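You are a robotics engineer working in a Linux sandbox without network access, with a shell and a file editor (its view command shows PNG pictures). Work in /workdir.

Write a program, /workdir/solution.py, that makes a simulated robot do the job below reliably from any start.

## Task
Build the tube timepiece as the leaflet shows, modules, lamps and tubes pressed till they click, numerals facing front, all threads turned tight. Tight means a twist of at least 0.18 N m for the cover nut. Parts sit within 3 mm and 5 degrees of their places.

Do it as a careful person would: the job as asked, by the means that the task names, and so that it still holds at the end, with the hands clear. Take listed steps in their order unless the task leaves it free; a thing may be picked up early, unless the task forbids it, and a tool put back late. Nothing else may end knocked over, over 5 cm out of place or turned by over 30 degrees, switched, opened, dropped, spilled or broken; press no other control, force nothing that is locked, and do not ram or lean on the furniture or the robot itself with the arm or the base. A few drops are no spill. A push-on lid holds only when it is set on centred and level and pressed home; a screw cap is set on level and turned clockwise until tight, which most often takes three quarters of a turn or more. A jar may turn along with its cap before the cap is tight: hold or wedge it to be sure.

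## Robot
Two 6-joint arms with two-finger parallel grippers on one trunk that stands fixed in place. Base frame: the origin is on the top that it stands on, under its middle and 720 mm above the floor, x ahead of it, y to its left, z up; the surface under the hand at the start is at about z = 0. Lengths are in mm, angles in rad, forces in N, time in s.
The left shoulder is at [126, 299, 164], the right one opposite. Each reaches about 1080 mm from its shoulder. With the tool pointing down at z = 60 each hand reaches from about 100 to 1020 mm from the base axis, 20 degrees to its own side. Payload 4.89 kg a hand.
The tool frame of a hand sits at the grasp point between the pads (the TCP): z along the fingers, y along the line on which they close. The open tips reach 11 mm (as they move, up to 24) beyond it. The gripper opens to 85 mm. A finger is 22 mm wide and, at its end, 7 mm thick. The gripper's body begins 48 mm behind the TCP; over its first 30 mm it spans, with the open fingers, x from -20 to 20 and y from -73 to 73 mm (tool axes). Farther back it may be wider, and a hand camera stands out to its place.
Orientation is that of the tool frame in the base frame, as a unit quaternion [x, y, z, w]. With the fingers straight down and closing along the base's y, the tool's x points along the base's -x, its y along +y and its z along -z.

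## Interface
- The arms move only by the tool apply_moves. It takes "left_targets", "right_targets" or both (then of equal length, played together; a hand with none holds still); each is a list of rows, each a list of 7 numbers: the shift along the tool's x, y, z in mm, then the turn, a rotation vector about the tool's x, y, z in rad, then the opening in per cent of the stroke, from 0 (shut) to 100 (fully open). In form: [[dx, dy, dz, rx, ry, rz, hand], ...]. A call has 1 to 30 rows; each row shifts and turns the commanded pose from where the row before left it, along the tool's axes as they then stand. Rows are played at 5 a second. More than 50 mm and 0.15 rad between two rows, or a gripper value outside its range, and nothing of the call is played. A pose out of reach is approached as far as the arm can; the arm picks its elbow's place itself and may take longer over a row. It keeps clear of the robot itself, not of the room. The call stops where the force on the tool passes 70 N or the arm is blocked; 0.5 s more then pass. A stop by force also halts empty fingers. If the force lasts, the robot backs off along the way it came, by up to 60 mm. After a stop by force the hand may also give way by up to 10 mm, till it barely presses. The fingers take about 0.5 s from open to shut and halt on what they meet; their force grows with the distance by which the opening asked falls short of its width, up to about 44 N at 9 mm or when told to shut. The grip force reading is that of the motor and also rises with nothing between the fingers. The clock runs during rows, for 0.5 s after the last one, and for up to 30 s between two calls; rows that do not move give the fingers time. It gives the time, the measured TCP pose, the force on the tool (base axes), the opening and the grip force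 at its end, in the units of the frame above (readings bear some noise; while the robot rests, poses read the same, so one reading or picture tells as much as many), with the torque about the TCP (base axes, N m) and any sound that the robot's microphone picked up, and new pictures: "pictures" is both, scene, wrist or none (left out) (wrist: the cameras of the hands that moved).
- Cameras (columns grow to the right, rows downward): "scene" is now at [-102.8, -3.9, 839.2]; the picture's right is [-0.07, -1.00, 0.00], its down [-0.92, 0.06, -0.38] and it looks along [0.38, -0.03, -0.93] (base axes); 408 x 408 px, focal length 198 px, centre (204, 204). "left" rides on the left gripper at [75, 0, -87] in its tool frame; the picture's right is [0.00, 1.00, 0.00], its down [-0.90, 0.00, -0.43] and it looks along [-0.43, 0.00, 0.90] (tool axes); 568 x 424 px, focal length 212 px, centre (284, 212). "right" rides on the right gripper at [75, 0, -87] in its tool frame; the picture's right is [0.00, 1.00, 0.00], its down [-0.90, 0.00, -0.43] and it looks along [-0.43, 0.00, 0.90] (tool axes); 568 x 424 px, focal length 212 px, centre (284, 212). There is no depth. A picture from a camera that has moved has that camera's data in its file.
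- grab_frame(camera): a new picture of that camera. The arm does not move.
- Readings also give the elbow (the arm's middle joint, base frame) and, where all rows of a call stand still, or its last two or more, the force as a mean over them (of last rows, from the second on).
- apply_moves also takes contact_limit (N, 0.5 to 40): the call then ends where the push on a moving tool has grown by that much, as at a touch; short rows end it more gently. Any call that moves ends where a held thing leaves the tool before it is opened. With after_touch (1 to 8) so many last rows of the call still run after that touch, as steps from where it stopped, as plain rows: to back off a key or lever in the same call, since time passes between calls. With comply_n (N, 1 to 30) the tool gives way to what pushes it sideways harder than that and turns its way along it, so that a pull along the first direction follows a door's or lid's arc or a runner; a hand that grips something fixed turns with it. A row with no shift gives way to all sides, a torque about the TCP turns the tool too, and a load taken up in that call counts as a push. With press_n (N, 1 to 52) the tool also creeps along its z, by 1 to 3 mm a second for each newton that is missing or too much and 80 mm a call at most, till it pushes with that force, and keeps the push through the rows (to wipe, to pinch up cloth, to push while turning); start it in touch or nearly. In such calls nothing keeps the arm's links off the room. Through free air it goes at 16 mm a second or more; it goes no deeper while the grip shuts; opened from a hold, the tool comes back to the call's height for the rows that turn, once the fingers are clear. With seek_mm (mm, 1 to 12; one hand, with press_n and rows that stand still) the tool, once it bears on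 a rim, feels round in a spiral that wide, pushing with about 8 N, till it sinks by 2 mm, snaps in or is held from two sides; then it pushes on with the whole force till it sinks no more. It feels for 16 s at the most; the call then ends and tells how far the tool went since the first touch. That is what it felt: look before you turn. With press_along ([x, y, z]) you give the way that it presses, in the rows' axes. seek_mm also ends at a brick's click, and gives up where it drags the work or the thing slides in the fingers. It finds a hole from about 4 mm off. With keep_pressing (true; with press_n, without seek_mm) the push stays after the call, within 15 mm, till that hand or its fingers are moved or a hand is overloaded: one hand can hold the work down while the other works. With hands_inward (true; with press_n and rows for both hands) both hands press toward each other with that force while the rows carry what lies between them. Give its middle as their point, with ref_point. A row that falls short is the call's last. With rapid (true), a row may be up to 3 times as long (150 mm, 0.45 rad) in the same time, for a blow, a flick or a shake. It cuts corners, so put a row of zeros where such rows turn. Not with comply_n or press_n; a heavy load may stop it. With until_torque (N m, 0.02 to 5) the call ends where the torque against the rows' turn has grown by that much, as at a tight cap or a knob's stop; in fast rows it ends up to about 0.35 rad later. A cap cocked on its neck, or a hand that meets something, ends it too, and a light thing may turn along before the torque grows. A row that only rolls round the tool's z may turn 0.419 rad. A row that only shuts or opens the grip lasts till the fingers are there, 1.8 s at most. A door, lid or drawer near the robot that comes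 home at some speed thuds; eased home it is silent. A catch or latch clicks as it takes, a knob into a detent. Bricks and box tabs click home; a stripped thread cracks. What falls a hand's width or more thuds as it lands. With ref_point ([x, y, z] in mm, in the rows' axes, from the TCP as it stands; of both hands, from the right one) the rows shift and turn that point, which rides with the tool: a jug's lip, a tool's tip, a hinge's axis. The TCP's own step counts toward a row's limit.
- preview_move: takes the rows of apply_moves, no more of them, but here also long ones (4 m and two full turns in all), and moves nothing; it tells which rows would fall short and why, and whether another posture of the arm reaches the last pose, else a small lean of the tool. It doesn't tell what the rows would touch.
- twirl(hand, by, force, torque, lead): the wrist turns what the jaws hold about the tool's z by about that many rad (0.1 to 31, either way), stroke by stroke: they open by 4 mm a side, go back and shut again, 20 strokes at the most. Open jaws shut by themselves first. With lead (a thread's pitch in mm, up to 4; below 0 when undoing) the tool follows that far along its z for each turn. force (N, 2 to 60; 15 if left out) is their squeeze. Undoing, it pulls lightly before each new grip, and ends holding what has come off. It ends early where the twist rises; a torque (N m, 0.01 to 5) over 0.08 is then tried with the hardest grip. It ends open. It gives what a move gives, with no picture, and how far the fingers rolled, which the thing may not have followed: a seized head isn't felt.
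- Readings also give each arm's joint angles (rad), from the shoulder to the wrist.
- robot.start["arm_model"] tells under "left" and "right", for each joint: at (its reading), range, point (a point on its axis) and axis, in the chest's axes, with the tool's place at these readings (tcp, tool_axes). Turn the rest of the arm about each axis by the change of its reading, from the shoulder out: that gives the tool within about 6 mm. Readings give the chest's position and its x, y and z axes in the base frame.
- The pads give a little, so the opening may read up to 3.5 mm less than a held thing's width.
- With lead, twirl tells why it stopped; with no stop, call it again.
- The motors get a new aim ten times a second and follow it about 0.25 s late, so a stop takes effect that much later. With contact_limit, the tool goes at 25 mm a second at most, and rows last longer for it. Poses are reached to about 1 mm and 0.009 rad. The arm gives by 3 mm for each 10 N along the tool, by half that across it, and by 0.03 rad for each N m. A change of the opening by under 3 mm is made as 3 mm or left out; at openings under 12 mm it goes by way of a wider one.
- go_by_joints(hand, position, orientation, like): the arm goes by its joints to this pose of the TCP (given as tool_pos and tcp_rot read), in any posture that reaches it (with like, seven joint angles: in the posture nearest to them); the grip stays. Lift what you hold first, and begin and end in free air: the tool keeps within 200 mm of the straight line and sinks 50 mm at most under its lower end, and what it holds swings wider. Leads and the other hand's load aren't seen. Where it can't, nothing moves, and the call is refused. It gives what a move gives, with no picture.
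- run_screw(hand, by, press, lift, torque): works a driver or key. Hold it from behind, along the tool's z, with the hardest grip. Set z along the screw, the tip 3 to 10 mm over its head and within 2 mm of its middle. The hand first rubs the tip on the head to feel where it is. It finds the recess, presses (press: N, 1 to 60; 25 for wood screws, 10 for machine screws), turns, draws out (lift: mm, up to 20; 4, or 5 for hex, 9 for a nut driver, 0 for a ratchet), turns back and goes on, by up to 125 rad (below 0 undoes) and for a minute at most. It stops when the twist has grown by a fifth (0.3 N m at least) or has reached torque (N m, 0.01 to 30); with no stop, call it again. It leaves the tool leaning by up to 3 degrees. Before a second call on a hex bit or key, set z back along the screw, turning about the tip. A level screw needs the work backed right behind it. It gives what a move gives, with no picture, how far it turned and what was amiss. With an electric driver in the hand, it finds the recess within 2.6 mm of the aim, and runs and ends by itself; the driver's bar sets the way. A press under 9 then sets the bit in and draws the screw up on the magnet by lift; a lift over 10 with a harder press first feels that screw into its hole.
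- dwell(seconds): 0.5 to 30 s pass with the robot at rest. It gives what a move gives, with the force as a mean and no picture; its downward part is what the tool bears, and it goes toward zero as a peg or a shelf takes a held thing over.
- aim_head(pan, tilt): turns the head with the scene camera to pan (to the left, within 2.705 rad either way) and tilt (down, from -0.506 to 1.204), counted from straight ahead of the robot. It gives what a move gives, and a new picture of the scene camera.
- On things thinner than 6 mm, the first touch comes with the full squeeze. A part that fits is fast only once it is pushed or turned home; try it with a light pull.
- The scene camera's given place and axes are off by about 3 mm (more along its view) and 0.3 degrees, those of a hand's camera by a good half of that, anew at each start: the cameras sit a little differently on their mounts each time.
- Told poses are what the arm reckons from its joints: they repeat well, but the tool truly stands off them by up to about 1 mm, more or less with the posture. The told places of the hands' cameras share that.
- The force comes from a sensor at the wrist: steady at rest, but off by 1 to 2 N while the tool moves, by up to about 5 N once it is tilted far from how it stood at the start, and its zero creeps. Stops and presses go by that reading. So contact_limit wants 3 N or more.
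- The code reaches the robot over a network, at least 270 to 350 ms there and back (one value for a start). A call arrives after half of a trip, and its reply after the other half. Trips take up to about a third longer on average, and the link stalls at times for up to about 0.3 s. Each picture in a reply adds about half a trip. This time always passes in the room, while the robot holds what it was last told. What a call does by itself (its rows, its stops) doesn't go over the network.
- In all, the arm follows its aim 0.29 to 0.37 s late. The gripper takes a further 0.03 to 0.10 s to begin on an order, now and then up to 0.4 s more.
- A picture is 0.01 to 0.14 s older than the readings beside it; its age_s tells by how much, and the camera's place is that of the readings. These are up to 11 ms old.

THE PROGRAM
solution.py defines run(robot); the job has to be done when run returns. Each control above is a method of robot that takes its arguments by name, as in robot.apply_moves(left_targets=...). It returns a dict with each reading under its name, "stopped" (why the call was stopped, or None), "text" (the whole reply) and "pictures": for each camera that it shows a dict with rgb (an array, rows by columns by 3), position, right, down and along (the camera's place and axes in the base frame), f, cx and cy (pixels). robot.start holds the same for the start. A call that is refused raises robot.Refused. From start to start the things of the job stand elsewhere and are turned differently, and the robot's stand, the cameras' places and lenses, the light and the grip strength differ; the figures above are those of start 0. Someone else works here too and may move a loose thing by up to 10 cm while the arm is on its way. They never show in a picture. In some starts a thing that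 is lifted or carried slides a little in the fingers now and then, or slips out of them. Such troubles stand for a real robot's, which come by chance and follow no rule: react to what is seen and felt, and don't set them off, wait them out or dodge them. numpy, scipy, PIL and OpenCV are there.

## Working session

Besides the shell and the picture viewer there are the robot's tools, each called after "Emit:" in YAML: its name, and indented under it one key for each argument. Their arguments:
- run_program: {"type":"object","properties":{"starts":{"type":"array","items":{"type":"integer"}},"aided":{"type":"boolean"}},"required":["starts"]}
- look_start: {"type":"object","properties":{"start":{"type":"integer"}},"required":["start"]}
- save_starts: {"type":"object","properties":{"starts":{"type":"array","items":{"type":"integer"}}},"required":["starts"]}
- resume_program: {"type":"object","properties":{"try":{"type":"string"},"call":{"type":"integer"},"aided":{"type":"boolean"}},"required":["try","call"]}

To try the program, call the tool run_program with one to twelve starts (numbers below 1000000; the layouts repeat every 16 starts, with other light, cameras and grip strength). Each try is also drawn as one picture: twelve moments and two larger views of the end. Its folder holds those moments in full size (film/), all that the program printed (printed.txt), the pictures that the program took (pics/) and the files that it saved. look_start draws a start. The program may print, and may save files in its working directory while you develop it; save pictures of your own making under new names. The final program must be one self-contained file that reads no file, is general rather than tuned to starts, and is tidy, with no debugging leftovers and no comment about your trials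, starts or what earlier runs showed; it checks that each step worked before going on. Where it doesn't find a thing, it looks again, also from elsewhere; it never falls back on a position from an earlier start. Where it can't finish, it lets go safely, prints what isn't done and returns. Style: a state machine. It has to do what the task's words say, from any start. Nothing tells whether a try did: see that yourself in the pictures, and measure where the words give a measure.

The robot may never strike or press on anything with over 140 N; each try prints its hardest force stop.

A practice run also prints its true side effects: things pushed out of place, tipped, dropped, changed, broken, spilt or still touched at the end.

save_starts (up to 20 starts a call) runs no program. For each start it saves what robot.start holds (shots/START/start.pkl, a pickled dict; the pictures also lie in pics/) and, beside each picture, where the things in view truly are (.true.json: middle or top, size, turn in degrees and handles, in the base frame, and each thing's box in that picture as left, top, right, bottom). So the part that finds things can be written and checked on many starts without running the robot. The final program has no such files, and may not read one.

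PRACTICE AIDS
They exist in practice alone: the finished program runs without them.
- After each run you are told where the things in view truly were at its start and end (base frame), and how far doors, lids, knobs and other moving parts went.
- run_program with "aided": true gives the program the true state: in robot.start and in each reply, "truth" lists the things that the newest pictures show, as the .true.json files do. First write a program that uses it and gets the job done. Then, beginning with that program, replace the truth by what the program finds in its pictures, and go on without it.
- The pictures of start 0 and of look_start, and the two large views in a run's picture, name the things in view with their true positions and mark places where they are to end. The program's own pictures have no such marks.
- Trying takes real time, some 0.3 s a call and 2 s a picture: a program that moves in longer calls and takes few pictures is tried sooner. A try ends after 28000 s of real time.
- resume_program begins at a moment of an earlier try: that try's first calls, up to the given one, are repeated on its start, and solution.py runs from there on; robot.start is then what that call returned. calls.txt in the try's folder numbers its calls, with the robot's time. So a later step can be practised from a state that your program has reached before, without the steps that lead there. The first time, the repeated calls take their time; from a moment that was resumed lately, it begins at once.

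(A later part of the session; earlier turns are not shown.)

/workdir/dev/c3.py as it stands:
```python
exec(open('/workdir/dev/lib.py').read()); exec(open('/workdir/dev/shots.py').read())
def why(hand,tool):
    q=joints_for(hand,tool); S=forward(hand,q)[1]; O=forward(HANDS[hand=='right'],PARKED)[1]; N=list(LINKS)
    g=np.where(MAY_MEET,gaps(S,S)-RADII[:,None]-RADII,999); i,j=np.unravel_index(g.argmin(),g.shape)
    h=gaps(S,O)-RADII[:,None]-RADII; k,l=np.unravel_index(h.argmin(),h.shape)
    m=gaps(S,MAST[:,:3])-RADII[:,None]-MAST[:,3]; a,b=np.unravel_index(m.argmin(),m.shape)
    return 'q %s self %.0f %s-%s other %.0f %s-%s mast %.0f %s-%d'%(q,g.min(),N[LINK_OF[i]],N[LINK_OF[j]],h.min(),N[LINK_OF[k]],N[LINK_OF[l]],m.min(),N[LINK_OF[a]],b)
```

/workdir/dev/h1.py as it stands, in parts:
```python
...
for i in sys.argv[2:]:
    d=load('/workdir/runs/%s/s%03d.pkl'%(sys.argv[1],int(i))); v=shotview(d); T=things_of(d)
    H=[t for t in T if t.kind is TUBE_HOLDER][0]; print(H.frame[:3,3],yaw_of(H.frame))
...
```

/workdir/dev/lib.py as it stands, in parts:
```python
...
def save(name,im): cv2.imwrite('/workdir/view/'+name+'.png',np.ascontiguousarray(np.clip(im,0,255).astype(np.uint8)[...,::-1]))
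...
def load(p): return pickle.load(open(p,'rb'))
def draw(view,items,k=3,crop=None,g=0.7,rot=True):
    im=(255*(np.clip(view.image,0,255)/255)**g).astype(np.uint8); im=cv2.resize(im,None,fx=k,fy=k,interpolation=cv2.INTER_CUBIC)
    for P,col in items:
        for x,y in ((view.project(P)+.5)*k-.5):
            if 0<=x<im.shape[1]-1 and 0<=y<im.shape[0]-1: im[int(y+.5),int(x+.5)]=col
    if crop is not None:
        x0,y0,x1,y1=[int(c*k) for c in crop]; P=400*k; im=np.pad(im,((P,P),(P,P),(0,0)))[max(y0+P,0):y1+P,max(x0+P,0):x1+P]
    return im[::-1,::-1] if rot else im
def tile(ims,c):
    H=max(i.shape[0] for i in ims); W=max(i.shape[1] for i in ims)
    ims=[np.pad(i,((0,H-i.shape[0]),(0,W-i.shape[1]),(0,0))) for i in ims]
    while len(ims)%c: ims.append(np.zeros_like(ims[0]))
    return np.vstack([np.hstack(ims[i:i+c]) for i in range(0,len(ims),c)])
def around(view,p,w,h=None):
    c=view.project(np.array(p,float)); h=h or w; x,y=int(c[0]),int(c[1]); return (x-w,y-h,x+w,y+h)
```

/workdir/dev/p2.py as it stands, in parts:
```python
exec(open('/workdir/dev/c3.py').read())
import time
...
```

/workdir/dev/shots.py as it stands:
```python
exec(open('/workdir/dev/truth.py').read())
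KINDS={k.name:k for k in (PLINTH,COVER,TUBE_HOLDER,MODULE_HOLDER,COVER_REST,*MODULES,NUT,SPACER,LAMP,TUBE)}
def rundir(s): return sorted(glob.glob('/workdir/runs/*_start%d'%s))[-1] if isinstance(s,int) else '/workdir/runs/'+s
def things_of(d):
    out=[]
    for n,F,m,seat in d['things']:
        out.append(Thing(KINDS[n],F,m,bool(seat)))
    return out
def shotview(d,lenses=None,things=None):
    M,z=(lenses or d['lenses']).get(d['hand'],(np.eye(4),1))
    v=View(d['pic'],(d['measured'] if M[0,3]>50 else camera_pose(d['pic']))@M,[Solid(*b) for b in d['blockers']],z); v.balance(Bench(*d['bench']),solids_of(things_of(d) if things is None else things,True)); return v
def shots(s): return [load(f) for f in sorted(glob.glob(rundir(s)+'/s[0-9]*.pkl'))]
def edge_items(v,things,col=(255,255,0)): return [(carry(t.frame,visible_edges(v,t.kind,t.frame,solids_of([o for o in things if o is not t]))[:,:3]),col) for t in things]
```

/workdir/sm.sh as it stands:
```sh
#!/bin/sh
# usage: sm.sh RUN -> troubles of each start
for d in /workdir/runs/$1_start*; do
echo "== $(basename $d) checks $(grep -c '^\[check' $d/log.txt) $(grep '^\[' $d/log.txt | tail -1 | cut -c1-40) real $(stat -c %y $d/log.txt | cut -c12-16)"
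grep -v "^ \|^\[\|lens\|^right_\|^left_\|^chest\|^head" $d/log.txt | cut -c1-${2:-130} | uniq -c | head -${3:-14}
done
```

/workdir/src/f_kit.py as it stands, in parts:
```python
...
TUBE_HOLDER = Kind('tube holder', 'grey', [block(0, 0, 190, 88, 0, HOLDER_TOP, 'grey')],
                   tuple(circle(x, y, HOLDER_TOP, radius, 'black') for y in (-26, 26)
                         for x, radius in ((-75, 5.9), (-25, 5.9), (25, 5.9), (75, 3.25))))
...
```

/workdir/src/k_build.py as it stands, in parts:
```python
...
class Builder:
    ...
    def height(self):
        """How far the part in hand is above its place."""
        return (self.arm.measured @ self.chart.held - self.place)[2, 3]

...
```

Emit:
run_program:
  starts: [18,20,22,24,26,27,28,29,30,31]
  aided: true

```text
start 18: the program ran to its end; ended at 1651 s after 872 calls; force stops 0; side effects: none; picture: runs/045_start18/film.png
truly, at the start (base frame, mm): clock plinth middle [166.0, 194.0, 26.0], turned -34.0 degrees; cover spacer middle [275.0, 38.0, 6.0], turned 17.0 degrees; clock cover middle [369.0, 299.0, 14.0], turned -98.0 degrees; supply module middle [371.0, -239.0, 10.0], turned -2.0 degrees; controller module middle [385.0, -62.0, 16.0], turned -96.0 degrees; timekeeper module middle [393.0, 16.0, 16.0], turned -96.0 degrees; cover nut middle [265.0, -6.0, 8.0], turned 139.0 degrees; cover nut middle [338.0, 91.0, 8.0], turned 15.0 degrees; digit tube middle [241.0, 574.0, 39.0], turned -90.0 degrees; digit tube middle [293.0, 574.0, 39.0], turned -55.0 degrees; digit tube middle [241.0, 524.0, 39.0], turned -110.0 degrees; digit tube middle [293.0, 524.0, 39.0], turned -80.0 degrees; digit tube middle [241.0, 474.0, 39.0], turned -130.0 degrees; digit tube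 middle [293.0, 474.0, 39.0], turned -75.0 degrees; dot lamp middle [241.0, 424.0, 29.0], turned -90.0 degrees; dot lamp middle [293.0, 424.0, 29.0], turned -90.0 degrees
truly, at the end (base frame, mm): clock plinth middle [166.0, 193.0, 26.0], turned -34.0 degrees; clock cover middle [155.0, 177.0, 42.0], turned -34.0 degrees; supply module middle [117.0, 255.0, 39.0], turned -34.0 degrees; controller module middle [179.0, 213.0, 38.0], turned -33.0 degrees; timekeeper module middle [237.0, 174.0, 38.0], turned -34.0 degrees; cover nut middle [255.0, 110.0, 51.0], turned -106.0 degrees; cover nut middle [56.0, 244.0, 51.0], turned 102.0 degrees; digit tube middle [207.0, 143.0, 62.0], turned -33.0 degrees; digit tube middle [293.0, 574.0, 39.0], turned -55.0 degrees; digit tube middle [241.0, 524.0, 39.0], turned -110.0 degrees; digit tube middle [293.0, 524.0, 39.0], turned -80.0 degrees; digit tube middle [162.0, 40.0, 32.0], turned -14.0 degrees; digit tube middle [294.0, 474.0, 39.0], turned -75.0 degrees

start 20: the program ran to its end; ended at 1643 s after 860 calls; force stops 0; side effects: none; picture: runs/045_start20/film.png
truly, at the start (base frame, mm): clock plinth middle [184.0, 4.0, 26.0], turned 60.0 degrees; clock cover middle [386.0, 38.0, 14.0], turned -96.0 degrees; supply module middle [404.0, -346.0, 17.0], turned -90.0 degrees; controller module middle [404.0, -276.0, 16.0], turned -90.0 degrees; timekeeper module middle [404.0, -198.0, 16.0], turned -90.0 degrees; digit tube middle [310.0, 377.0, 39.0], turned -112.0 degrees; digit tube middle [358.0, 358.0, 39.0], turned -77.0 degrees; digit tube middle [292.0, 331.0, 39.0], turned -132.0 degrees; digit tube middle [340.0, 312.0, 39.0], turned -102.0 degrees; digit tube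 middle [273.0, 284.0, 39.0], turned -152.0 degrees; digit tube middle [322.0, 265.0, 39.0], turned -97.0 degrees; dot lamp middle [255.0, 238.0, 29.0], turned -112.0 degrees; dot lamp middle [308.0, 186.0, 6.0], turned -100.0 degrees; leaflet middle [554.0, -49.0, 133.0], turned -94.0 degrees; leaflet middle [541.0, 395.0, 133.0], turned 90.0 degrees; tube holder middle [307.0, 298.0, 7.0], turned -112.0 degrees
truly, at the end (base frame, mm): clock plinth middle [184.0, 5.0, 26.0], turned 59.0 degrees; clock cover middle [200.0, -4.0, 42.0], turned 59.0 degrees; supply module middle [125.0, -47.0, 39.0], turned 59.0 degrees; controller module middle [163.0, 17.0, 38.0], turned 60.0 degrees; timekeeper module middle [199.0, 77.0, 38.0], turned 59.0 degrees; cover nut middle [262.0, 98.0, 51.0], turned -53.0 degrees; digit tube middle [207.0, 6.0, 62.0], turned 59.0 degrees; digit tube middle [232.0, 48.0, 62.0], turned 60.0 degrees; digit tube middle [245.0, 70.0, 62.0], turned 59.0 degrees; digit tube middle [193.0, -16.0, 62.0], turned 60.0 degrees; dot lamp middle [219.0, 27.0, 52.0], turned 112.0 degrees

start 22: the program ran to its end; ended at 3059 s after 1443 calls; force stops 0; side effects: none; picture: runs/045_start22/film.png
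truly, at the start (base frame, mm): clock plinth middle [178.0, 46.0, 26.0], turned -105.0 degrees; cover spacer middle [278.0, -310.0, 6.0], turned 114.0 degrees; clock cover middle [330.0, 38.0, 14.0], turned -95.0 degrees; supply module middle [354.0, -325.0, 17.0], turned -93.0 degrees; controller module middle [357.0, -255.0, 16.0], turned -93.0 degrees; timekeeper module middle [360.0, -177.0, 16.0], turned -93.0 degrees; cover nut middle [272.0, -222.0, 8.0], turned -80.0 degrees; cover nut middle [203.0, -191.0, 8.0], turned 1.0 degrees; digit tube middle [223.0, 408.0, 39.0], turned -90.0 degrees; digit tube middle [275.0, 408.0, 39.0], turned -55.0 degrees; digit tube middle [223.0, 358.0, 39.0], turned -110.0 degrees; digit tube middle [275.0, 358.0, 39.0], turned -80.0 degrees; digit tube middle [223.0, 308.0, 39.0], turned -130.0 degrees; digit tube middle [275.0, 308.0, 39.0], turned -75.0 degrees; leaflet middle [494.0, -43.0, 133.0], turned -90.0 degrees; hood nut middle [675.0, 164.0, 125.0], turned 90.0 degrees
truly, at the end (base frame, mm): clock plinth middle [176.0, 54.0, 26.0], turned -106.0 degrees; clock cover middle [157.0, 59.0, 42.0], turned -106.0 degrees; supply module middle [219.0, 120.0, 39.0], turned -106.0 degrees; controller module middle [199.0, 47.0, 38.0], turned -106.0 degrees; timekeeper module middle [180.0, -20.0, 38.0], turned -106.0 degrees; cover nut middle [125.0, -57.0, 51.0], turned -98.0 degrees; cover nut middle [190.0, 174.0, 51.0], turned -19.0 degrees; digit tube middle [181.0, 144.0, 62.0], turned -105.0 degrees; digit tube middle [161.0, 71.0, 62.0], turned -107.0 degrees; digit tube middle [360.0, 269.0, 9.0], turned -23.0 degrees; digit tube middle [174.0, 119.0, 62.0], turned -105.0 degrees; digit tube middle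 [386.0, 296.0, 9.0], turned 0.0 degrees; dot lamp middle [168.0, 95.0, 52.0], turned -75.0 degrees

start 24: the program ran to its end; ended at 431 s after 203 calls; force stops 0; side effects: none; picture: runs/045_start24/film.png
truly, at the start (base frame, mm): clock plinth middle [142.0, 33.0, 26.0], turned 102.0 degrees; clock cover middle [332.0, 13.0, 14.0], turned -87.0 degrees; controller module middle [348.0, -360.0, 16.0], turned -86.0 degrees; timekeeper module middle [320.0, -234.0, 8.0], turned -134.0 degrees; cover nut middle [271.0, -322.0, 8.0], turned 87.0 degrees; digit tube middle [279.0, 373.0, 39.0], turned -85.0 degrees; digit tube middle [331.0, 378.0, 39.0], turned -50.0 degrees; digit tube middle [284.0, 323.0, 39.0], turned -105.0 degrees; digit tube middle [335.0, 328.0, 39.0], turned -75.0 degrees; digit tube middle [288.0, 273.0, 39.0], turned -125.0 degrees; digit tube middle [340.0, 278.0, 39.0], turned -70.0 degrees; dot lamp middle [293.0, 224.0, 29.0], turned -85.0 degrees; dot lamp middle [344.0, 228.0, 29.0], turned -85.0 degrees; leaflet middle [491.0, 345.0, 133.0], turned 90.0 degrees; leaflet middle [489.0, -100.0, 133.0], turned -90.0 degrees; hood nut middle [675.0, 114.0, 125.0], turned 90.0 degrees
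truly, at the end (base frame, mm): clock plinth middle [142.0, 33.0, 26.0], turned 102.0 degrees; cover spacer middle [140.0, -305.0, 6.0], turned 21.0 degrees; clock cover middle [332.0, 13.0, 14.0], turned -87.0 degrees; controller module middle [348.0, -360.0, 16.0], turned -86.0 degrees; timekeeper module middle [320.0, -234.0, 8.0], turned -134.0 degrees; cover nut middle [271.0, -322.0, 8.0], turned 87.0 degrees; digit tube middle [279.0, 373.0, 39.0], turned -85.0 degrees; digit tube middle [331.0, 378.0, 39.0], turned -50.0 degrees; digit tube middle [284.0, 323.0, 39.0], turned -105.0 degrees; digit tube middle [335.0, 328.0, 39.0], turned -75.0 degrees; digit tube middle [288.0, 273.0, 39.0], turned -125.0 degrees; dot lamp middle [293.0, 224.0, 29.0], turned -85.0 degrees

start 26: the program ran to its end; ended at 1667 s after 886 calls; force stops 0; side effects: none; picture: runs/045_start26/film.png
truly, at the start (base frame, mm): clock plinth middle [174.0, 244.0, 26.0], turned 7.0 degrees; cover spacer middle [246.0, 517.0, 6.0], turned 153.0 degrees; cover spacer middle [141.0, 486.0, 6.0], turned 94.0 degrees; clock cover middle [331.0, 553.0, 14.0], turned -83.0 degrees; supply module middle [355.0, 112.0, 17.0], turned -90.0 degrees; controller module middle [355.0, 182.0, 16.0], turned -90.0 degrees; timekeeper module middle [355.0, 260.0, 16.0], turned -90.0 degrees; cover nut middle [179.0, 445.0, 8.0], turned 152.0 degrees; digit tube middle [200.0, 836.0, 39.0], turned -115.0 degrees; digit tube middle [247.0, 814.0, 39.0], turned -80.0 degrees; digit tube middle [179.0, 791.0, 39.0], turned -135.0 degrees; digit tube middle [226.0, 769.0, 39.0], turned -105.0 degrees; digit tube middle [158.0, 746.0, 39.0], turned -155.0 degrees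; digit tube middle [205.0, 724.0, 39.0], turned -100.0 degrees; dot lamp middle [136.0, 701.0, 29.0], turned -115.0 degrees; dot lamp middle [184.0, 679.0, 29.0], turned -115.0 degrees
truly, at the end (base frame, mm): clock plinth middle [170.0, 241.0, 26.0], turned 7.0 degrees; clock cover middle [172.0, 222.0, 42.0], turned -173.0 degrees; supply module middle [93.0, 255.0, 39.0], turned 7.0 degrees; controller module middle [168.0, 264.0, 38.0], turned 7.0 degrees; timekeeper module middle [237.0, 273.0, 38.0], turned 7.0 degrees; cover nut middle [54.0, 207.0, 51.0], turned 70.0 degrees; digit tube middle [186.0, 223.0, 62.0], turned 7.0 degrees; digit tube middle [85.0, 211.0, 62.0], turned 7.0 degrees; digit tube middle [111.0, 214.0, 62.0], turned 8.0 degrees; digit tube middle [160.0, 220.0, 62.0], turned 7.0 degrees; dot lamp middle [210.0, 226.0, 52.0], turned 133.0 degrees; dot lamp middle [135.0, 217.0, 52.0], turned 13.0 degrees

start 27: the program ran to its end; ended at 1735 s after 852 calls; force stops 0; side effects: none; picture: runs/045_start27/film.png
truly, at the start (base frame, mm): clock plinth middle [191.0, 155.0, 26.0], turned 77.0 degrees; cover spacer middle [339.0, -219.0, 6.0], turned 66.0 degrees; clock cover middle [352.0, -6.0, 14.0], turned -112.0 degrees; supply module middle [407.0, -372.0, 17.0], turned -89.0 degrees; controller module middle [407.0, -302.0, 16.0], turned -89.0 degrees; timekeeper module middle [406.0, -224.0, 16.0], turned -89.0 degrees; cover nut middle [100.0, -142.0, 8.0], turned -72.0 degrees; cover nut middle [311.0, -327.0, 8.0], turned 86.0 degrees; digit tube middle [310.0, 405.0, 39.0], turned -84.0 degrees; digit tube middle [361.0, 410.0, 39.0], turned -49.0 degrees; digit tube middle [315.0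, 355.0, 39.0], turned -104.0 degrees; digit tube middle [367.0, 361.0, 39.0], turned -74.0 degrees; digit tube middle [321.0, 305.0, 39.0], turned -124.0 degrees; digit tube middle [373.0, 311.0, 39.0], turned -69.0 degrees; dot lamp middle [327.0, 256.0, 29.0], turned -84.0 degrees; dot lamp middle [326.0, 161.0, 6.0], turned -133.0 degrees
truly, at the end (base frame, mm): clock plinth middle [192.0, 153.0, 26.0], turned 78.0 degrees; clock cover middle [211.0, 150.0, 42.0], turned 78.0 degrees; supply module middle [153.0, 85.0, 39.0], turned 78.0 degrees; controller module middle [168.0, 158.0, 38.0], turned 78.0 degrees; timekeeper module middle [182.0, 227.0, 38.0], turned 79.0 degrees; cover nut middle [234.0, 267.0, 51.0], turned -176.0 degrees; digit tube middle [228.0, 236.0, 62.0], turned 79.0 degrees; digit tube middle [213.0, 162.0, 62.0], turned 78.0 degrees; digit tube middle [208.0, 137.0, 62.0], turned 78.0 degrees; digit tube middle [223.0, 210.0, 62.0], turned 79.0 degrees; dot lamp middle [218.0, 186.0, 52.0], turned -170.0 degrees

start 28: the program ran to its end; ended at 748 s after 408 calls; force stops 0; side effects: none; picture: runs/045_start28/film.png
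truly, at the start (base frame, mm): clock plinth middle [147.0, 9.0, 26.0], turned -85.0 degrees; clock cover middle [369.0, 82.0, 14.0], turned -80.0 degrees; supply module middle [384.0, -365.0, 17.0], turned -88.0 degrees; controller module middle [381.0, -295.0, 16.0], turned -88.0 degrees; timekeeper module middle [398.0, -89.0, 9.0], turned 1.0 degrees; digit tube middle [266.0, 397.0, 39.0], turned -66.0 degrees; digit tube middle [313.0, 418.0, 39.0], turned -31.0 degrees; digit tube middle [286.0, 351.0, 39.0], turned -86.0 degrees; digit tube middle [334.0, 373.0, 39.0], turned -56.0 degrees; digit tube middle [307.0, 306.0, 39.0], turned -106.0 degrees; digit tube middle [354.0, 327.0, 39.0], turned -51.0 degrees; dot lamp middle [327.0, 260.0, 29.0], turned -66.0 degrees; dot lamp middle [375.0, 282.0, 29.0], turned -66.0 degrees; leaflet middle [539.0, -50.0, 133.0], turned -90.0 degrees; leaflet middle [541.0, 395.0, 133.0], turned 90.0 degrees; cover rest middle [369.0, 82.0, 6.0], turned -80.0 degrees
truly, at the end (base frame, mm): clock plinth middle [148.0, 9.0, 26.0], turned -85.0 degrees; clock cover middle [129.0, 8.0, 42.0], turned -85.0 degrees; supply module middle [165.0, 86.0, 39.0], turned -86.0 degrees; controller module middle [172.0, 12.0, 38.0], turned -84.0 degrees; timekeeper module middle [178.0, -58.0, 38.0], turned -84.0 degrees; cover nut middle [297.0, -225.0, 13.0], turned 112.0 degrees; digit tube middle [266.0, 397.0, 39.0], turned -66.0 degrees; digit tube middle [313.0, 418.0, 39.0], turned -31.0 degrees; digit tube middle [286.0, 351.0, 39.0], turned -86.0 degrees; digit tube middle [334.0, 373.0, 39.0], turned -56.0 degrees; digit tube middle [307.0, 306.0, 39.0], turned -106.0 degrees; digit tube middle [354.0, 327.0,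 39.0], turned -51.0 degrees; dot lamp middle [327.0, 260.0, 29.0], turned -66.0 degrees; dot lamp middle [375.0, 282.0, 29.0], turned -66.0 degrees

start 29: the program ran to its end; ended at 1332 s after 706 calls; force stops 0; side effects: none; picture: runs/045_start29/film.png
truly, at the start (base frame, mm): clock plinth middle [215.0, 108.0, 26.0], turned 76.0 degrees; cover spacer middle [230.0, -297.0, 6.0], turned 19.0 degrees; cover spacer middle [368.0, -450.0, 6.0], turned 128.0 degrees; clock cover middle [367.0, 43.0, 14.0], turned -87.0 degrees; supply module middle [322.0, -306.0, 17.0], turned -98.0 degrees; controller module middle [332.0, -237.0, 16.0], turned -98.0 degrees; timekeeper module middle [343.0, -160.0, 16.0], turned -98.0 degrees; cover nut middle [212.0, -222.0, 8.0], turned 79.0 degrees; cover nut middle [190.0, -373.0, 8.0], turned 4.0 degrees; digit tube middle [334.0, 367.0, 39.0], turned -86.0 degrees; digit tube middle [386.0, 371.0, 39.0], turned -51.0 degrees; digit tube middle [338.0, 317.0, 39.0], turned -106.0 degrees; digit tube middle [389.0, 321.0, 39.0], turned -76.0 degrees; digit tube middle [341.0, 267.0, 39.0], turned -126.0 degrees; digit tube middle [393.0, 271.0, 39.0], turned -71.0 degrees; dot lamp middle [344.0, 218.0, 29.0], turned -86.0 degrees
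truly, at the end (base frame, mm): clock plinth middle [215.0, 109.0, 26.0], turned 76.0 degrees; cover spacer middle [204.0, -12.0, 34.0], turned -48.0 degrees; clock cover middle [240.0, 128.0, 42.0], turned 76.0 degrees; supply module middle [174.0, 42.0, 39.0], turned 76.0 degrees; controller module middle [192.0, 115.0, 38.0], turned 76.0 degrees; timekeeper module middle [209.0, 182.0, 38.0], turned 76.0 degrees; cover nut middle [205.0, -13.0, 51.0], turned 97.0 degrees; cover nut middle [263.0, 220.0, 51.0], turned -87.0 degrees; digit tube middle [210.0, -117.0, 32.0], turned 76.0 degrees; digit tube middle [386.0, 370.0, 39.0], turned -52.0 degrees; digit tube middle [337.0, 317.0, 39.0], turned -107.0 degrees; digit tube middle [389.0, 321.0, 39.0], turned -77.0 degrees; digit tube middle [341.0, 267.0, 39.0], turned -127.0 degrees; digit tube middle [392.0, 271.0, 39.0], turned -72.0 degrees; dot lamp middle [225.0, 68.0, 52.0], turned 111.0 degrees; dot lamp middle [243.0, 140.0, 52.0], turned -130.0 degrees

start 30: the program ran to its end; ended at 1527 s after 842 calls; force stops 0; side effects: none; picture: runs/045_start30/film.png
truly, at the start (base frame, mm): clock plinth middle [195.0, 20.0, 26.0], turned -49.0 degrees; cover spacer middle [297.0, -150.0, 6.0], turned 85.0 degrees; cover spacer middle [279.0, -225.0, 6.0], turned -149.0 degrees; clock cover middle [375.0, 70.0, 14.0], turned -85.0 degrees; supply module middle [336.0, -449.0, 10.0], turned -116.0 degrees; controller module middle [405.0, -268.0, 16.0], turned -90.0 degrees; timekeeper module middle [385.0, -93.0, 9.0], turned -175.0 degrees; cover nut middle [344.0, -203.0, 8.0], turned -36.0 degrees; digit tube middle [284.0, 413.0, 39.0], turned -90.0 degrees; digit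 tube middle [336.0, 413.0, 39.0], turned -55.0 degrees; digit tube middle [284.0, 363.0, 39.0], turned -110.0 degrees; digit tube middle [336.0, 363.0, 39.0], turned -80.0 degrees; digit tube middle [284.0, 313.0, 39.0], turned -130.0 degrees; digit tube middle [336.0, 313.0, 39.0], turned -75.0 degrees; dot lamp middle [284.0, 263.0, 29.0], turned -90.0 degrees; dot lamp middle [336.0, 263.0, 29.0], turned -90.0 degrees
truly, at the end (base frame, mm): clock plinth middle [191.0, 21.0, 26.0], turned -49.0 degrees; cover spacer middle [98.0, 100.0, 34.0], turned -92.0 degrees; clock cover middle [177.0, 9.0, 42.0], turned 131.0 degrees; supply module middle [160.0, 94.0, 39.0], turned -50.0 degrees; controller module middle [209.0, 37.0, 38.0], turned -49.0 degrees; timekeeper module middle [255.0, -16.0, 38.0], turned -49.0 degrees; cover nut middle [255.0, -82.0, 51.0], turned -43.0 degrees; cover nut middle [98.0, 100.0, 51.0], turned -67.0 degrees; digit tube middle [234.0, -58.0, 62.0], turned -49.0 degrees; digit tube middle [217.0, -38.0, 62.0], turned -49.0 degrees; digit tube middle [119.0, 76.0, 62.0], turned -49.0 degrees; digit tube middle [136.0, 56.0, 62.0], turned -48.0 degrees; digit tube middle [168.0, 19.0, 62.0], turned -48.0 degrees; digit tube middle [185.0, -1.0, 62.0], turned -49.0 degrees; dot lamp middle [152.0, 37.0, 52.0], turned -17.0 degrees; dot lamp middle [201.0, -19.0, 52.0], turned 101.0 degrees

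start 31: the program ran to its end; ended at 657 s after 387 calls; force stops 0; side effects: none; picture: runs/045_start31/film.png
truly, at the start (base frame, mm): clock plinth middle [186.0, -70.0, 26.0], turned -74.0 degrees; clock cover middle [336.0, 17.0, 14.0], turned -80.0 degrees; supply module middle [350.0, -469.0, 10.0], turned -90.0 degrees; controller module middle [331.0, -317.0, 16.0], turned -98.0 degrees; timekeeper module middle [341.0, -240.0, 16.0], turned -98.0 degrees; digit tube middle [237.0, 375.0, 39.0], turned -120.0 degrees; digit tube middle [282.0, 349.0, 39.0], turned -85.0 degrees; digit tube middle [257.0, 306.0, 39.0], turned -110.0 degrees; digit tube middle [232.0, 263.0, 39.0], turned -105.0 degrees; leaflet middle [508.0, -99.0, 133.0], turned -91.0 degrees; leaflet middle [491.0, 345.0, 133.0], turned 90.0 degrees; hood nut middle [675.0, 114.0, 125.0], turned 90.0 degrees; cover rest middle [336.0, 17.0, 6.0], turned -80.0 degrees; inlet hood middle [675.0, 180.0, 127.0], turned 90.0 degrees; clogged cassette middle [675.0, -45.0, 10.0], turned 90.0 degrees; fleece cassette middle [675.0, 180.0, 100.0], turned 90.0 degrees
truly, at the end (base frame, mm): clock plinth middle [185.0, -71.0, 26.0], turned -75.0 degrees; cover spacer middle [212.0, -288.0, 6.0], turned 10.0 degrees; cover spacer middle [262.0, -343.0, 6.0], turned 62.0 degrees; clock cover middle [336.0, 17.0, 14.0], turned -80.0 degrees; supply module middle [188.0, 8.0, 39.0], turned -75.0 degrees; controller module middle [208.0, -64.0, 38.0], turned -74.0 degrees; timekeeper module middle [309.0, 218.0, 9.0], turned -61.0 degrees; digit tube middle [232.0, 263.0, 39.0], turned -105.0 degrees; dot lamp middle [207.0, 219.0, 29.0], turned -120.0 degrees
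```

```bash
cd /workdir && ./sm.sh 045 130 12
```

```text
== 045_start18 checks 11 [stand_up] t 1650.6 call 872 cpu 0.3  real 21:05
     13 align: the tube does not go in
      1 Not done: tube, tube, tube, tube, tube
== 045_start20 checks 16 [stand_up] t 1642.8 call 860 cpu 0.3  real 21:07
== 045_start22 checks 14 [stand_up] t 3059.3 call 1443 cpu 1.1  real 21:23
      1 take: the fingers did not close on the spacer
     15 fetch: the tube is not as it was
      1 Not done: tube, tube
== 045_start24 checks 0 [stand_up] t 430.5 call 203 cpu 4.4  real 20:41
     13 plan_detour: no way to take the supply module
      1 Not done: supply module, controller module, timekeeper module, spacer, spacer, cover, nut, nut, lamp, lamp, tube, tube, tube, tube
== 045_start26 checks 16 [stand_up] t 1666.7 call 886 cpu 0.1  real 21:08
      1 plan_detour: no way to take the spacer
      5 bring: the tube does not show in the fingers
== 045_start27 checks 16 [stand_up] t 1735.2 call 852 cpu 0.1  real 21:08
== 045_start28 checks 6 [stand_up] t 748.2 call 408 cpu 1.1  real 20:47
     15 bring: the nut does not show in the fingers
      1 Not done: nut, nut, lamp, lamp, tube, tube, tube, tube, tube, tube
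== 045_start29 checks 10 [stand_up] t 1332.2 call 706 cpu 0.3  real 20:59
      2 bring: the tube does not show in the fingers
      1 align: the tube does not show in the fingers
      1 bring: the tube does not show in the fingers
      4 align: the tube does not show in the fingers
      1 bring: the tube does not show in the fingers
      3 align: the tube does not show in the fingers
      2 bring: the tube does not show in the fingers
      1 Not done: tube, tube, tube, tube, tube, tube
== 045_start30 checks 16 [stand_up] t 1526.7 call 842 cpu 0.3  real 21:05
      1 the lamp is no longer where it was
      1 align: the plinth does not show
     11 bring: the plinth does not show
== 045_start31 checks 2 [stand_up] t 656.5 call 387 cpu 0.9  real 20:47
     13 align: the timekeeper module does not go in
      1 Not done: timekeeper module, spacer, spacer, cover, nut, nut, lamp, lamp, tube, tube, tube, tube, tube, tube
```

```bash
cd /workdir && f=runs/045_start18/log.txt; n=$(grep -n -m1 'does not go in' $f | cut -d: -f1); m=$(head -$n $f | grep -n '^\[check' | tail -1 | cut -d: -f1); sed -n "$m,$((m+62))p" $f | grep -v "(z" | cut -c1-140
```

```text
[check] t 1130.0 call 569 cpu 0.0 
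[locate] t 1130.0 call 569 cpu 0.0 tube [240.54 473.34   7.  ] y-90 t0 m0.62
   shot 80 left t 1136.9 [221. 546. 143.] yaw -75 lean 15
      mark 0.34 at 228
   shot 81 right t 1172.2 [241. 432. 105.] yaw 90 lean 15
      mark 0.00 at -89
   shot 82 right t 1177.1 [241. 431. 105.] yaw 90 lean 15
      mark 0.00 at -89
   shot 83 right t 1182.1 [252. 433. 105.] yaw 105 lean 15
      mark 0.00 at -89
   shot 84 left t 1213.1 [307. 511. 143.] yaw -150 lean 15
      mark 0.00 at -89
   shot 85 left t 1218.3 [262. 480. 112.] yaw -165 lean 3
      mark 0.00 at -89
[read_tube] t 1218.3 call 602 cpu 5.0 tube [241.51 473.85   7.  ] y-90 t0 m0.62
[plan_detour] t 1218.3 call 602 cpu 0.9 left seat None cost 30 lean 12/12 open 31
   shot 86 left t 1225.3 [242. 474. 125.] yaw -180 lean 12
      hover 0.6159084684341377 [-0.27 -0.18  0.  ] 0.0
      weight 0.8
[take] t 1235.2 call 613 cpu 0.0 
   shot 87 left t 1248.7 [236. 573. 125.] yaw -60 lean 12
      TRUE digit tube off(tool) [0.3 0.5 0.5] dyaw -41 tilt 1/0
      load 0.72 [-0.17 -0.07  0.22] [-0.1 -0.5 -0. ] gap 17.5
   shot 88 left t 1254.2 [238. 569.  81.] yaw -60 lean 11
      TRUE digit tube off(tool) [0.4 0.  0.1] dyaw -41 tilt 0/0
      load 0.64 [-0.05 -0.1   0.16] [-0.  -0.4 -0. ] gap 17.5
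      miss 1.38 [165.11 193.45  -0.39] -33.92
   shot 89 left t 1258.2 [237. 570.  86.] yaw -60 lean 11
      TRUE digit tube off(tool) [0.4 0.  0.2] dyaw -41 tilt 0/0
      load 0.72 [-0.02 -0.05  0.17] [-0.  -0.4  0. ] gap 17.5
      miss 0.33 [165.11 193.45  -0.39] -33.92
      peck 0 touch 5.0 height 5.0 [ 0.1 -2.2  7.4] [] [-0.29  0.53]
   shot 90 left t 1270.5 [237. 570.  82.] yaw -60 lean 12
      TRUE digit tube off(tool) [ 0.6 -0.   2. ] dyaw -41 tilt 0/0
      load 0.60 [ 1.15 -0.06  0.33] [-0.  -0.8 -0. ] gap 17.5
      miss 1.32 [165.11 193.45  -0.39] -33.92
   shot 91 left t 1274.6 [238. 568.  83.] yaw -60 lean 11
      TRUE digit tube off(tool) [0.7 0.9 2.1] dyaw -41 tilt 1/1
      load 0.61 [ 1.19 -0.07  0.34] [-0.  -0.7 -0. ] gap 17.5
      miss 0.54 [165.11 193.45  -0.39] -33.92
   shot 92 left t 1278.6 [238. 569.  84.] yaw -60 lean 11
      TRUE digit tube off(tool) [ 0.3 -0.1  2.1] dyaw -41 tilt 1/1
      load 0.59 [ 1.12 -0.1   0.36] [-0.  -0.9  0. ] gap 17.5
      miss 0.79 [165.11 193.45  -0.39] -33.92
   shot 93 left t 1282.5 [238. 568.  83.] yaw -60 lean 11
      TRUE digit tube off(tool) [ 0.5 -0.1  2. ] dyaw -41 tilt 1/1
      load 0.66 [ 1.08 -0.12  0.37] [-0.  -0.8  0. ] gap 17.5
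      miss 0.45 [165.11 193.45  -0.39] -33.92
      peck 1 touch 5.5 height 5.5 [ 1.  -1.8  4.4] [] [0.01 0.01]
   shot 94 left t 1294.4 [239. 568.  82.] yaw -60 lean 11
      TRUE digit tube off(tool) [1.3 0.3 3.4] dyaw -41 tilt 1/1
      load 0.53 [ 2.04 -0.09  0.49] [-0.  -1.1  0. ] gap 17.5
      miss 0.20 [165.11 193.45  -0.39] -33.92
      peck 2 touch 6.0 height 5.9 [ 0.1 -1.4  4. ] [] [0.5  0.28]
   shot 95 left t 1305.6 [239. 569.  82.] yaw -60 lean 11
      TRUE digit tube off(tool) [1.8 0.2 4.9] dyaw -41 tilt 1/1
      load 0.52 [ 2.98 -0.02  0.36] [-0.  -0.8  0. ] gap 17.5
      miss 2.14 [165.11 193.45  -0.39] -33.92
   shot 96 left t 1309.6 [240. 567.  80.] yaw -60 lean 11
      TRUE digit tube off(tool) [1.5 0.2 4.9] dyaw -41 tilt 1/1
      load 0.52 [ 2.9  -0.02  0.43] [-0.1 -1.   0. ] gap 17.5
      miss 1.04 [165.11 193.45  -0.39] -33.92
   shot 97 left t 1313.6 [239. 568.  82.] yaw -60 lean 11
```

```bash
cd /workdir && f=runs/045_start31/log.txt; n=$(grep -n -m1 'does not go in' $f | cut -d: -f1); m=$(head -$n $f | grep -n '^\[check' | tail -1 | cut -d: -f1); sed -n "$m,$((m+45))p" $f | grep -v "(z" | cut -c1-140
```

```text
[check] t 260.8 call 134 cpu 0.0 
   shot 24 right t 266.7 [ 340. -236.   80.] yaw -45 lean 1
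   shot 25 right t 273.6 [ 345. -237.   80.] yaw -150 lean 1
      level 0.83 free 0.84 lean 0
[locate] t 273.6 call 142 cpu 1.5 timekeeper module [ 340.94 -239.44    7.  ] y-98 t0 m0.83
[plan] t 273.6 call 142 cpu 0.0 right seat 2 cost 5 lean 0/0 open 32
   shot 26 right t 284.3 [ 340. -244.   96.] yaw -8 lean 0
      hover 0.8825971615429551 [-0.27 -0.21  0.  ] 0.07419581024980655
      weight -0.3
[take] t 293.4 call 153 cpu 0.0 
   shot 27 right t 298.1 [ 229. -136.  118.] yaw 16 lean 1
      TRUE timekeeper module off(tool) [ 0.1 -0.2  0.2] dyaw 9 tilt 2/1
      load 0.59 [ 0.12 -0.01  0.01] [ 0.   0.  -1.5] gap 19.2
   shot 28 right t 303.5 [ 229. -136.   75.] yaw 15 lean 1
      TRUE timekeeper module off(tool) [ 0.1 -0.   0.4] dyaw 8 tilt 2/1
      load 0.68 [ 0.08  0.04 -0.01] [ 0.  -0.  -0.9] gap 19.2
      miss 0.66 [185.02 -70.72   0.28] -73.80
   shot 29 right t 307.4 [ 229. -136.   75.] yaw 15 lean 0
      TRUE timekeeper module off(tool) [-0.1 -0.1  0.5] dyaw 9 tilt 2/0
      load 0.68 [-0.01  0.    0.07] [ 0.   0.  -0.9] gap 19.2
      miss 0.51 [184.93 -70.67   0.43] -73.84
   shot 30 right t 311.3 [ 229. -136.   75.] yaw 15 lean 0
      TRUE timekeeper module off(tool) [-0.1 -0.2  0.5] dyaw 9 tilt 1/0
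      load 0.70 [0.02 0.   0.05] [ 0.   0.  -0.8] gap 19.2
      miss 0.33 [185.07 -70.63   0.22] -73.81
      peck 0 touch 7.1 height 7.1 [-4.1 -2.7 18.3] [] [0.2 0.2]
   shot 31 right t 322.6 [ 229. -136.   75.] yaw 15 lean 0
      TRUE timekeeper module off(tool) [0.1 0.  0. ] dyaw 9 tilt 1/0
      load 0.63 [-0.02 -0.05 -0.  ] [ 0. -0. -1.] gap 19.2
      miss 0.38 [185.33 -70.85  -0.08] -73.81
      peck 1 touch 7.4 height 7.3 [-4.6 -3.  18.2] [] [0.18 0.54]
   shot 32 right t 333.6 [ 230. -136.   75.] yaw 15 lean 1
      TRUE timekeeper module off(tool) [-0.1 -0.2 -1. ] dyaw 9 tilt 2/0
      load 0.64 [-0.22  0.04 -0.07] [ 0.  -0.  -0.8] gap 19.2
      miss 0.54 [185.21 -70.59   0.03] -73.80
   shot 33 right t 337.5 [ 230. -136.   75.] yaw 15 lean 0
      TRUE timekeeper module off(tool) [-0.2 -0.3 -1. ] dyaw 9 tilt 1/0
      load 0.64 [-0.26  0.01 -0.06] [ 0.  -0.  -0.8] gap 19.2
      miss 0.39 [185.13 -70.62   0.09] -73.73
      peck 2 touch 7.1 height 7.0 [-3.6 -2.9 18. ] [] [1.17 0.48]
   shot 34 right t 348.6 [ 230. -135.   75.] yaw 16 lean 1
      TRUE timekeeper module off(tool) [ 0.4 -0.3 -0.8] dyaw 9 tilt 0/1
      load 0.65 [-0.21 -0.03 -0.09] [ 0.  -0.  -1.1] gap 19.2
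      miss 0.36 [185.44 -70.94  -0.  ] -73.56
      peck 3 touch 7.0 height 6.9 [-3.9 -3.1 18.2] [] [0.46 1.1 ]
```

```bash
cd /workdir && f=runs/045_start22/log.txt; grep -v "(z" $f | awk '/^\[check/{c++} c>=10' | grep -v "TRUE\|load \|miss\|hover\|weight\|   shot\|\[take\|\[check\|ends\|press" | cut -c1-120 | uniq | head -90
```

```text
[locate] t 1120.6 call 581 cpu 0.0 tube [222.55 407.83   7.  ] y-89 t0 m0.42
      mark 0.00 at -89
[read_tube] t 1163.6 call 605 cpu 3.1 tube [222.6  408.04   7.  ] y-89 t0 m0.42
[plan_detour] t 1163.6 call 605 cpu 0.9 right seat None cost 16 lean 0/0 open 31
      peck 0 touch 0.9 height 0.9 [-0.2 -0.2  0.1] [] [ 0.  -0.7]
[locate] t 1221.0 call 635 cpu 0.0 tube [222.77 407.76   6.33] y120 t0 m0.42
      mark 0.51 at 120
[read_tube] t 1226.8 call 639 cpu 0.4 tube [222.42 407.15   6.33] y120 t0 m0.42
[plan] t 1226.8 call 639 cpu 0.1 right seat 10 cost 6 lean 0/0 open 31
      peck 0 touch 0.7 height 0.7 [ 0.2 -0.6 -0.3] [] [-0.26 -0.04]
      ! apply_moves 664 stopped in row 10 (right hand): the torque grew by the amount asked; the commanded pose is now t
      ! apply_moves 665 stopped in row 21 (right hand): the torque grew by the amount asked; the commanded pose is now t
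      ! apply_moves 668 None ['snap']
[locate] t 1287.6 call 672 cpu 0.0 tube [222.81 358.1    7.  ] y-89 t0 m0.46
      mark 0.38 at 249
      mark 0.00 at 36
      mark 0.06 at 246
      mark 0.00 at -89
[read_tube] t 1331.4 call 696 cpu 2.4 tube [223.  357.9   7. ] y-89 t0 m0.46
[plan_detour] t 1331.4 call 696 cpu 0.1 right seat None cost 0 lean 0/0 open 31
      peck 0 touch 13.4 height 13.4 [-0.6 -1.   5.5] [] [-0.17  0.31]
      peck 1 touch 0.3 height 0.3 [ 0.3 -0.1 -0.1] [] [-1.69 -0.49]
[locate] t 1418.9 call 751 cpu 0.0 tube [272.12 307.79   7.81] y-60 t0 m0.46
      mark 0.02 at -23
      mark 0.02 at 30
      mark 0.01 at 228
      mark 0.02 at 54
      mark 0.00 at -59
      mark 0.02 at 66
[read_tube] t 1474.5 call 777 cpu 2.1 tube [275.11 303.58   7.81] y-60 t0 m0.46
[plan_detour] t 1474.5 call 777 cpu 0.2 right seat None cost 0 lean 0/0 open 31
fetch: the tube is not as it was
[recover] t 1487.5 call 784 cpu 0.0 
[locate] t 1487.5 call 784 cpu 0.0 tube [223.12 308.42   7.  ] y-89 t0 m0.59
      mark 0.52 at 228
[read_tube] t 1493.5 call 788 cpu 0.3 tube [222.12 308.24   7.  ] y-131 t0 m0.59
[plan] t 1493.5 call 788 cpu 0.1 right seat 15 cost 5 lean 0/0 open 31
      peck 0 touch 1.2 height 1.2 [ 0.  -0.2  0.4] [] [-0.21 -0.03]
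      ! apply_moves 809 stopped in row 12 (right hand): the torque grew by the amount asked; the commanded pose is now t
      ! apply_moves 810 stopped in row 22 (right hand): the torque grew by the amount asked; the commanded pose is now t
      ! apply_moves 813 None ['snap']
[locate] t 1547.1 call 817 cpu 0.0 tube [274.37 408.54   7.  ] y-89 t0 m0.57
      mark 0.72 at -53
[read_tube] t 1555.7 call 821 cpu 0.3 tube [274.23 408.48   7.  ] y-53 t0 m0.57
[plan] t 1555.7 call 821 cpu 0.3 right seat 12 cost 4 lean 0/0 open 31
      peck 0 touch 1.6 height 1.6 [ 0.2 -0.3 -0.3] [] [-0.46  0.1 ]
      ! apply_moves 845 stopped in row 13 (right hand): the torque grew by the amount asked; the commanded pose is now t
      ! apply_moves 846 stopped in row 22 (right hand): the torque grew by the amount asked; the commanded pose is now t
      ! apply_moves 849 None ['snap']
[locate] t 1613.1 call 853 cpu 0.0 tube [275.11 303.58   7.81] y-60 t0 m0.46
      mark 0.00 at -14
      mark 0.01 at 12
      mark 0.00 at -26
      mark 0.04 at 54
      mark 0.00 at -59
      mark 0.01 at 69
[read_tube] t 1664.6 call 879 cpu 1.6 tube [276.72 307.88   7.81] y-60 t0 m0.46
[plan_detour] t 1664.6 call 879 cpu 0.1 right seat None cost 0 lean 0/0 open 31
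fetch: the tube is not as it was
[recover] t 1679.2 call 886 cpu 0.0 
[locate] t 1679.2 call 886 cpu 0.0 tube [275.12 358.52   7.  ] y-89 t0 m0.58
      mark 1.39 at -80
[read_tube] t 1683.6 call 890 cpu 0.3 tube [274.01 358.69   7.  ] y-80 t0 m0.58
[plan] t 1683.6 call 890 cpu 0.3 right seat 11 cost 2 lean 0/0 open 31
      peck 0 touch 0.4 height 0.4 [-0.1 -0.2 -0.3] [] [-0.18 -0.04]
      ! apply_moves 914 stopped in row 14 (right hand): the torque grew by the amount asked; the commanded pose is now t
      ! apply_moves 915 stopped in row 23 (right hand): the torque grew by the amount asked; the commanded pose is now t
      ! apply_moves 918 None ['snap']
[locate] t 1741.6 call 922 cpu 0.0 tube [275.47 308.61   7.  ] y-89 t0 m0.64
      mark 0.02 at 225
      mark 0.02 at 252
      mark 0.02 at 174
      mark 0.02 at 51
      mark 0.02 at 132
      mark 0.03 at 126
[read_tube] t 1806.1 call 950 cpu 2.9 tube [275.47 308.61   7.  ] y-89 t0 m0.64
[plan_detour] t 1806.1 call 950 cpu 0.5 right seat None cost 6 lean 0/0 open 31
fetch: the tube is not as it was
[recover] t 1843.8 call 962 cpu 0.0 
[locate] t 1843.8 call 962 cpu 0.0 tube [275.47 308.61   7.  ] y-89 t0 m0.64
      mark 0.02 at -29
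      mark 0.00 at 255
      mark 0.02 at 168
      mark 0.02 at 51
      mark 0.00 at 132
      mark 0.02 at 135
[read_tube] t 1906.3 call 990 cpu 2.9 tube [275.47 308.61   7.  ] y-89 t0 m0.64
[plan_detour] t 1906.3 call 990 cpu 0.5 right seat None cost 6 lean 0/0 open 31
fetch: the tube is not as it was
[recover] t 1943.9 call 1002 cpu 0.0 
```

```bash
cd /workdir && cat > /tmp/v.py <<'E'
exec(open('/workdir/dev/c3.py').read())
ims=[]
for run,i,p in (('045_start18',89,(241,574,14)),('045_start18',87,(241,574,14)),('045_start31',28,None)):
    d=load('/workdir/runs/%s/s%03d.pkl'%(run,i)); v=shotview(d); T=things_of(d)
    L=T[d['load']]; L.frame=d['measured']@d['held']; p=L.middle if p is None else p
    ims.append(draw(v,edge_items(v,[t for t in T if t.kind is TUBE_HOLDER or t is L]),4,around(v,p,75,75)))
save('a',tile(ims,3))
E
python3 /tmp/v.py
```

```text
(no output)
```

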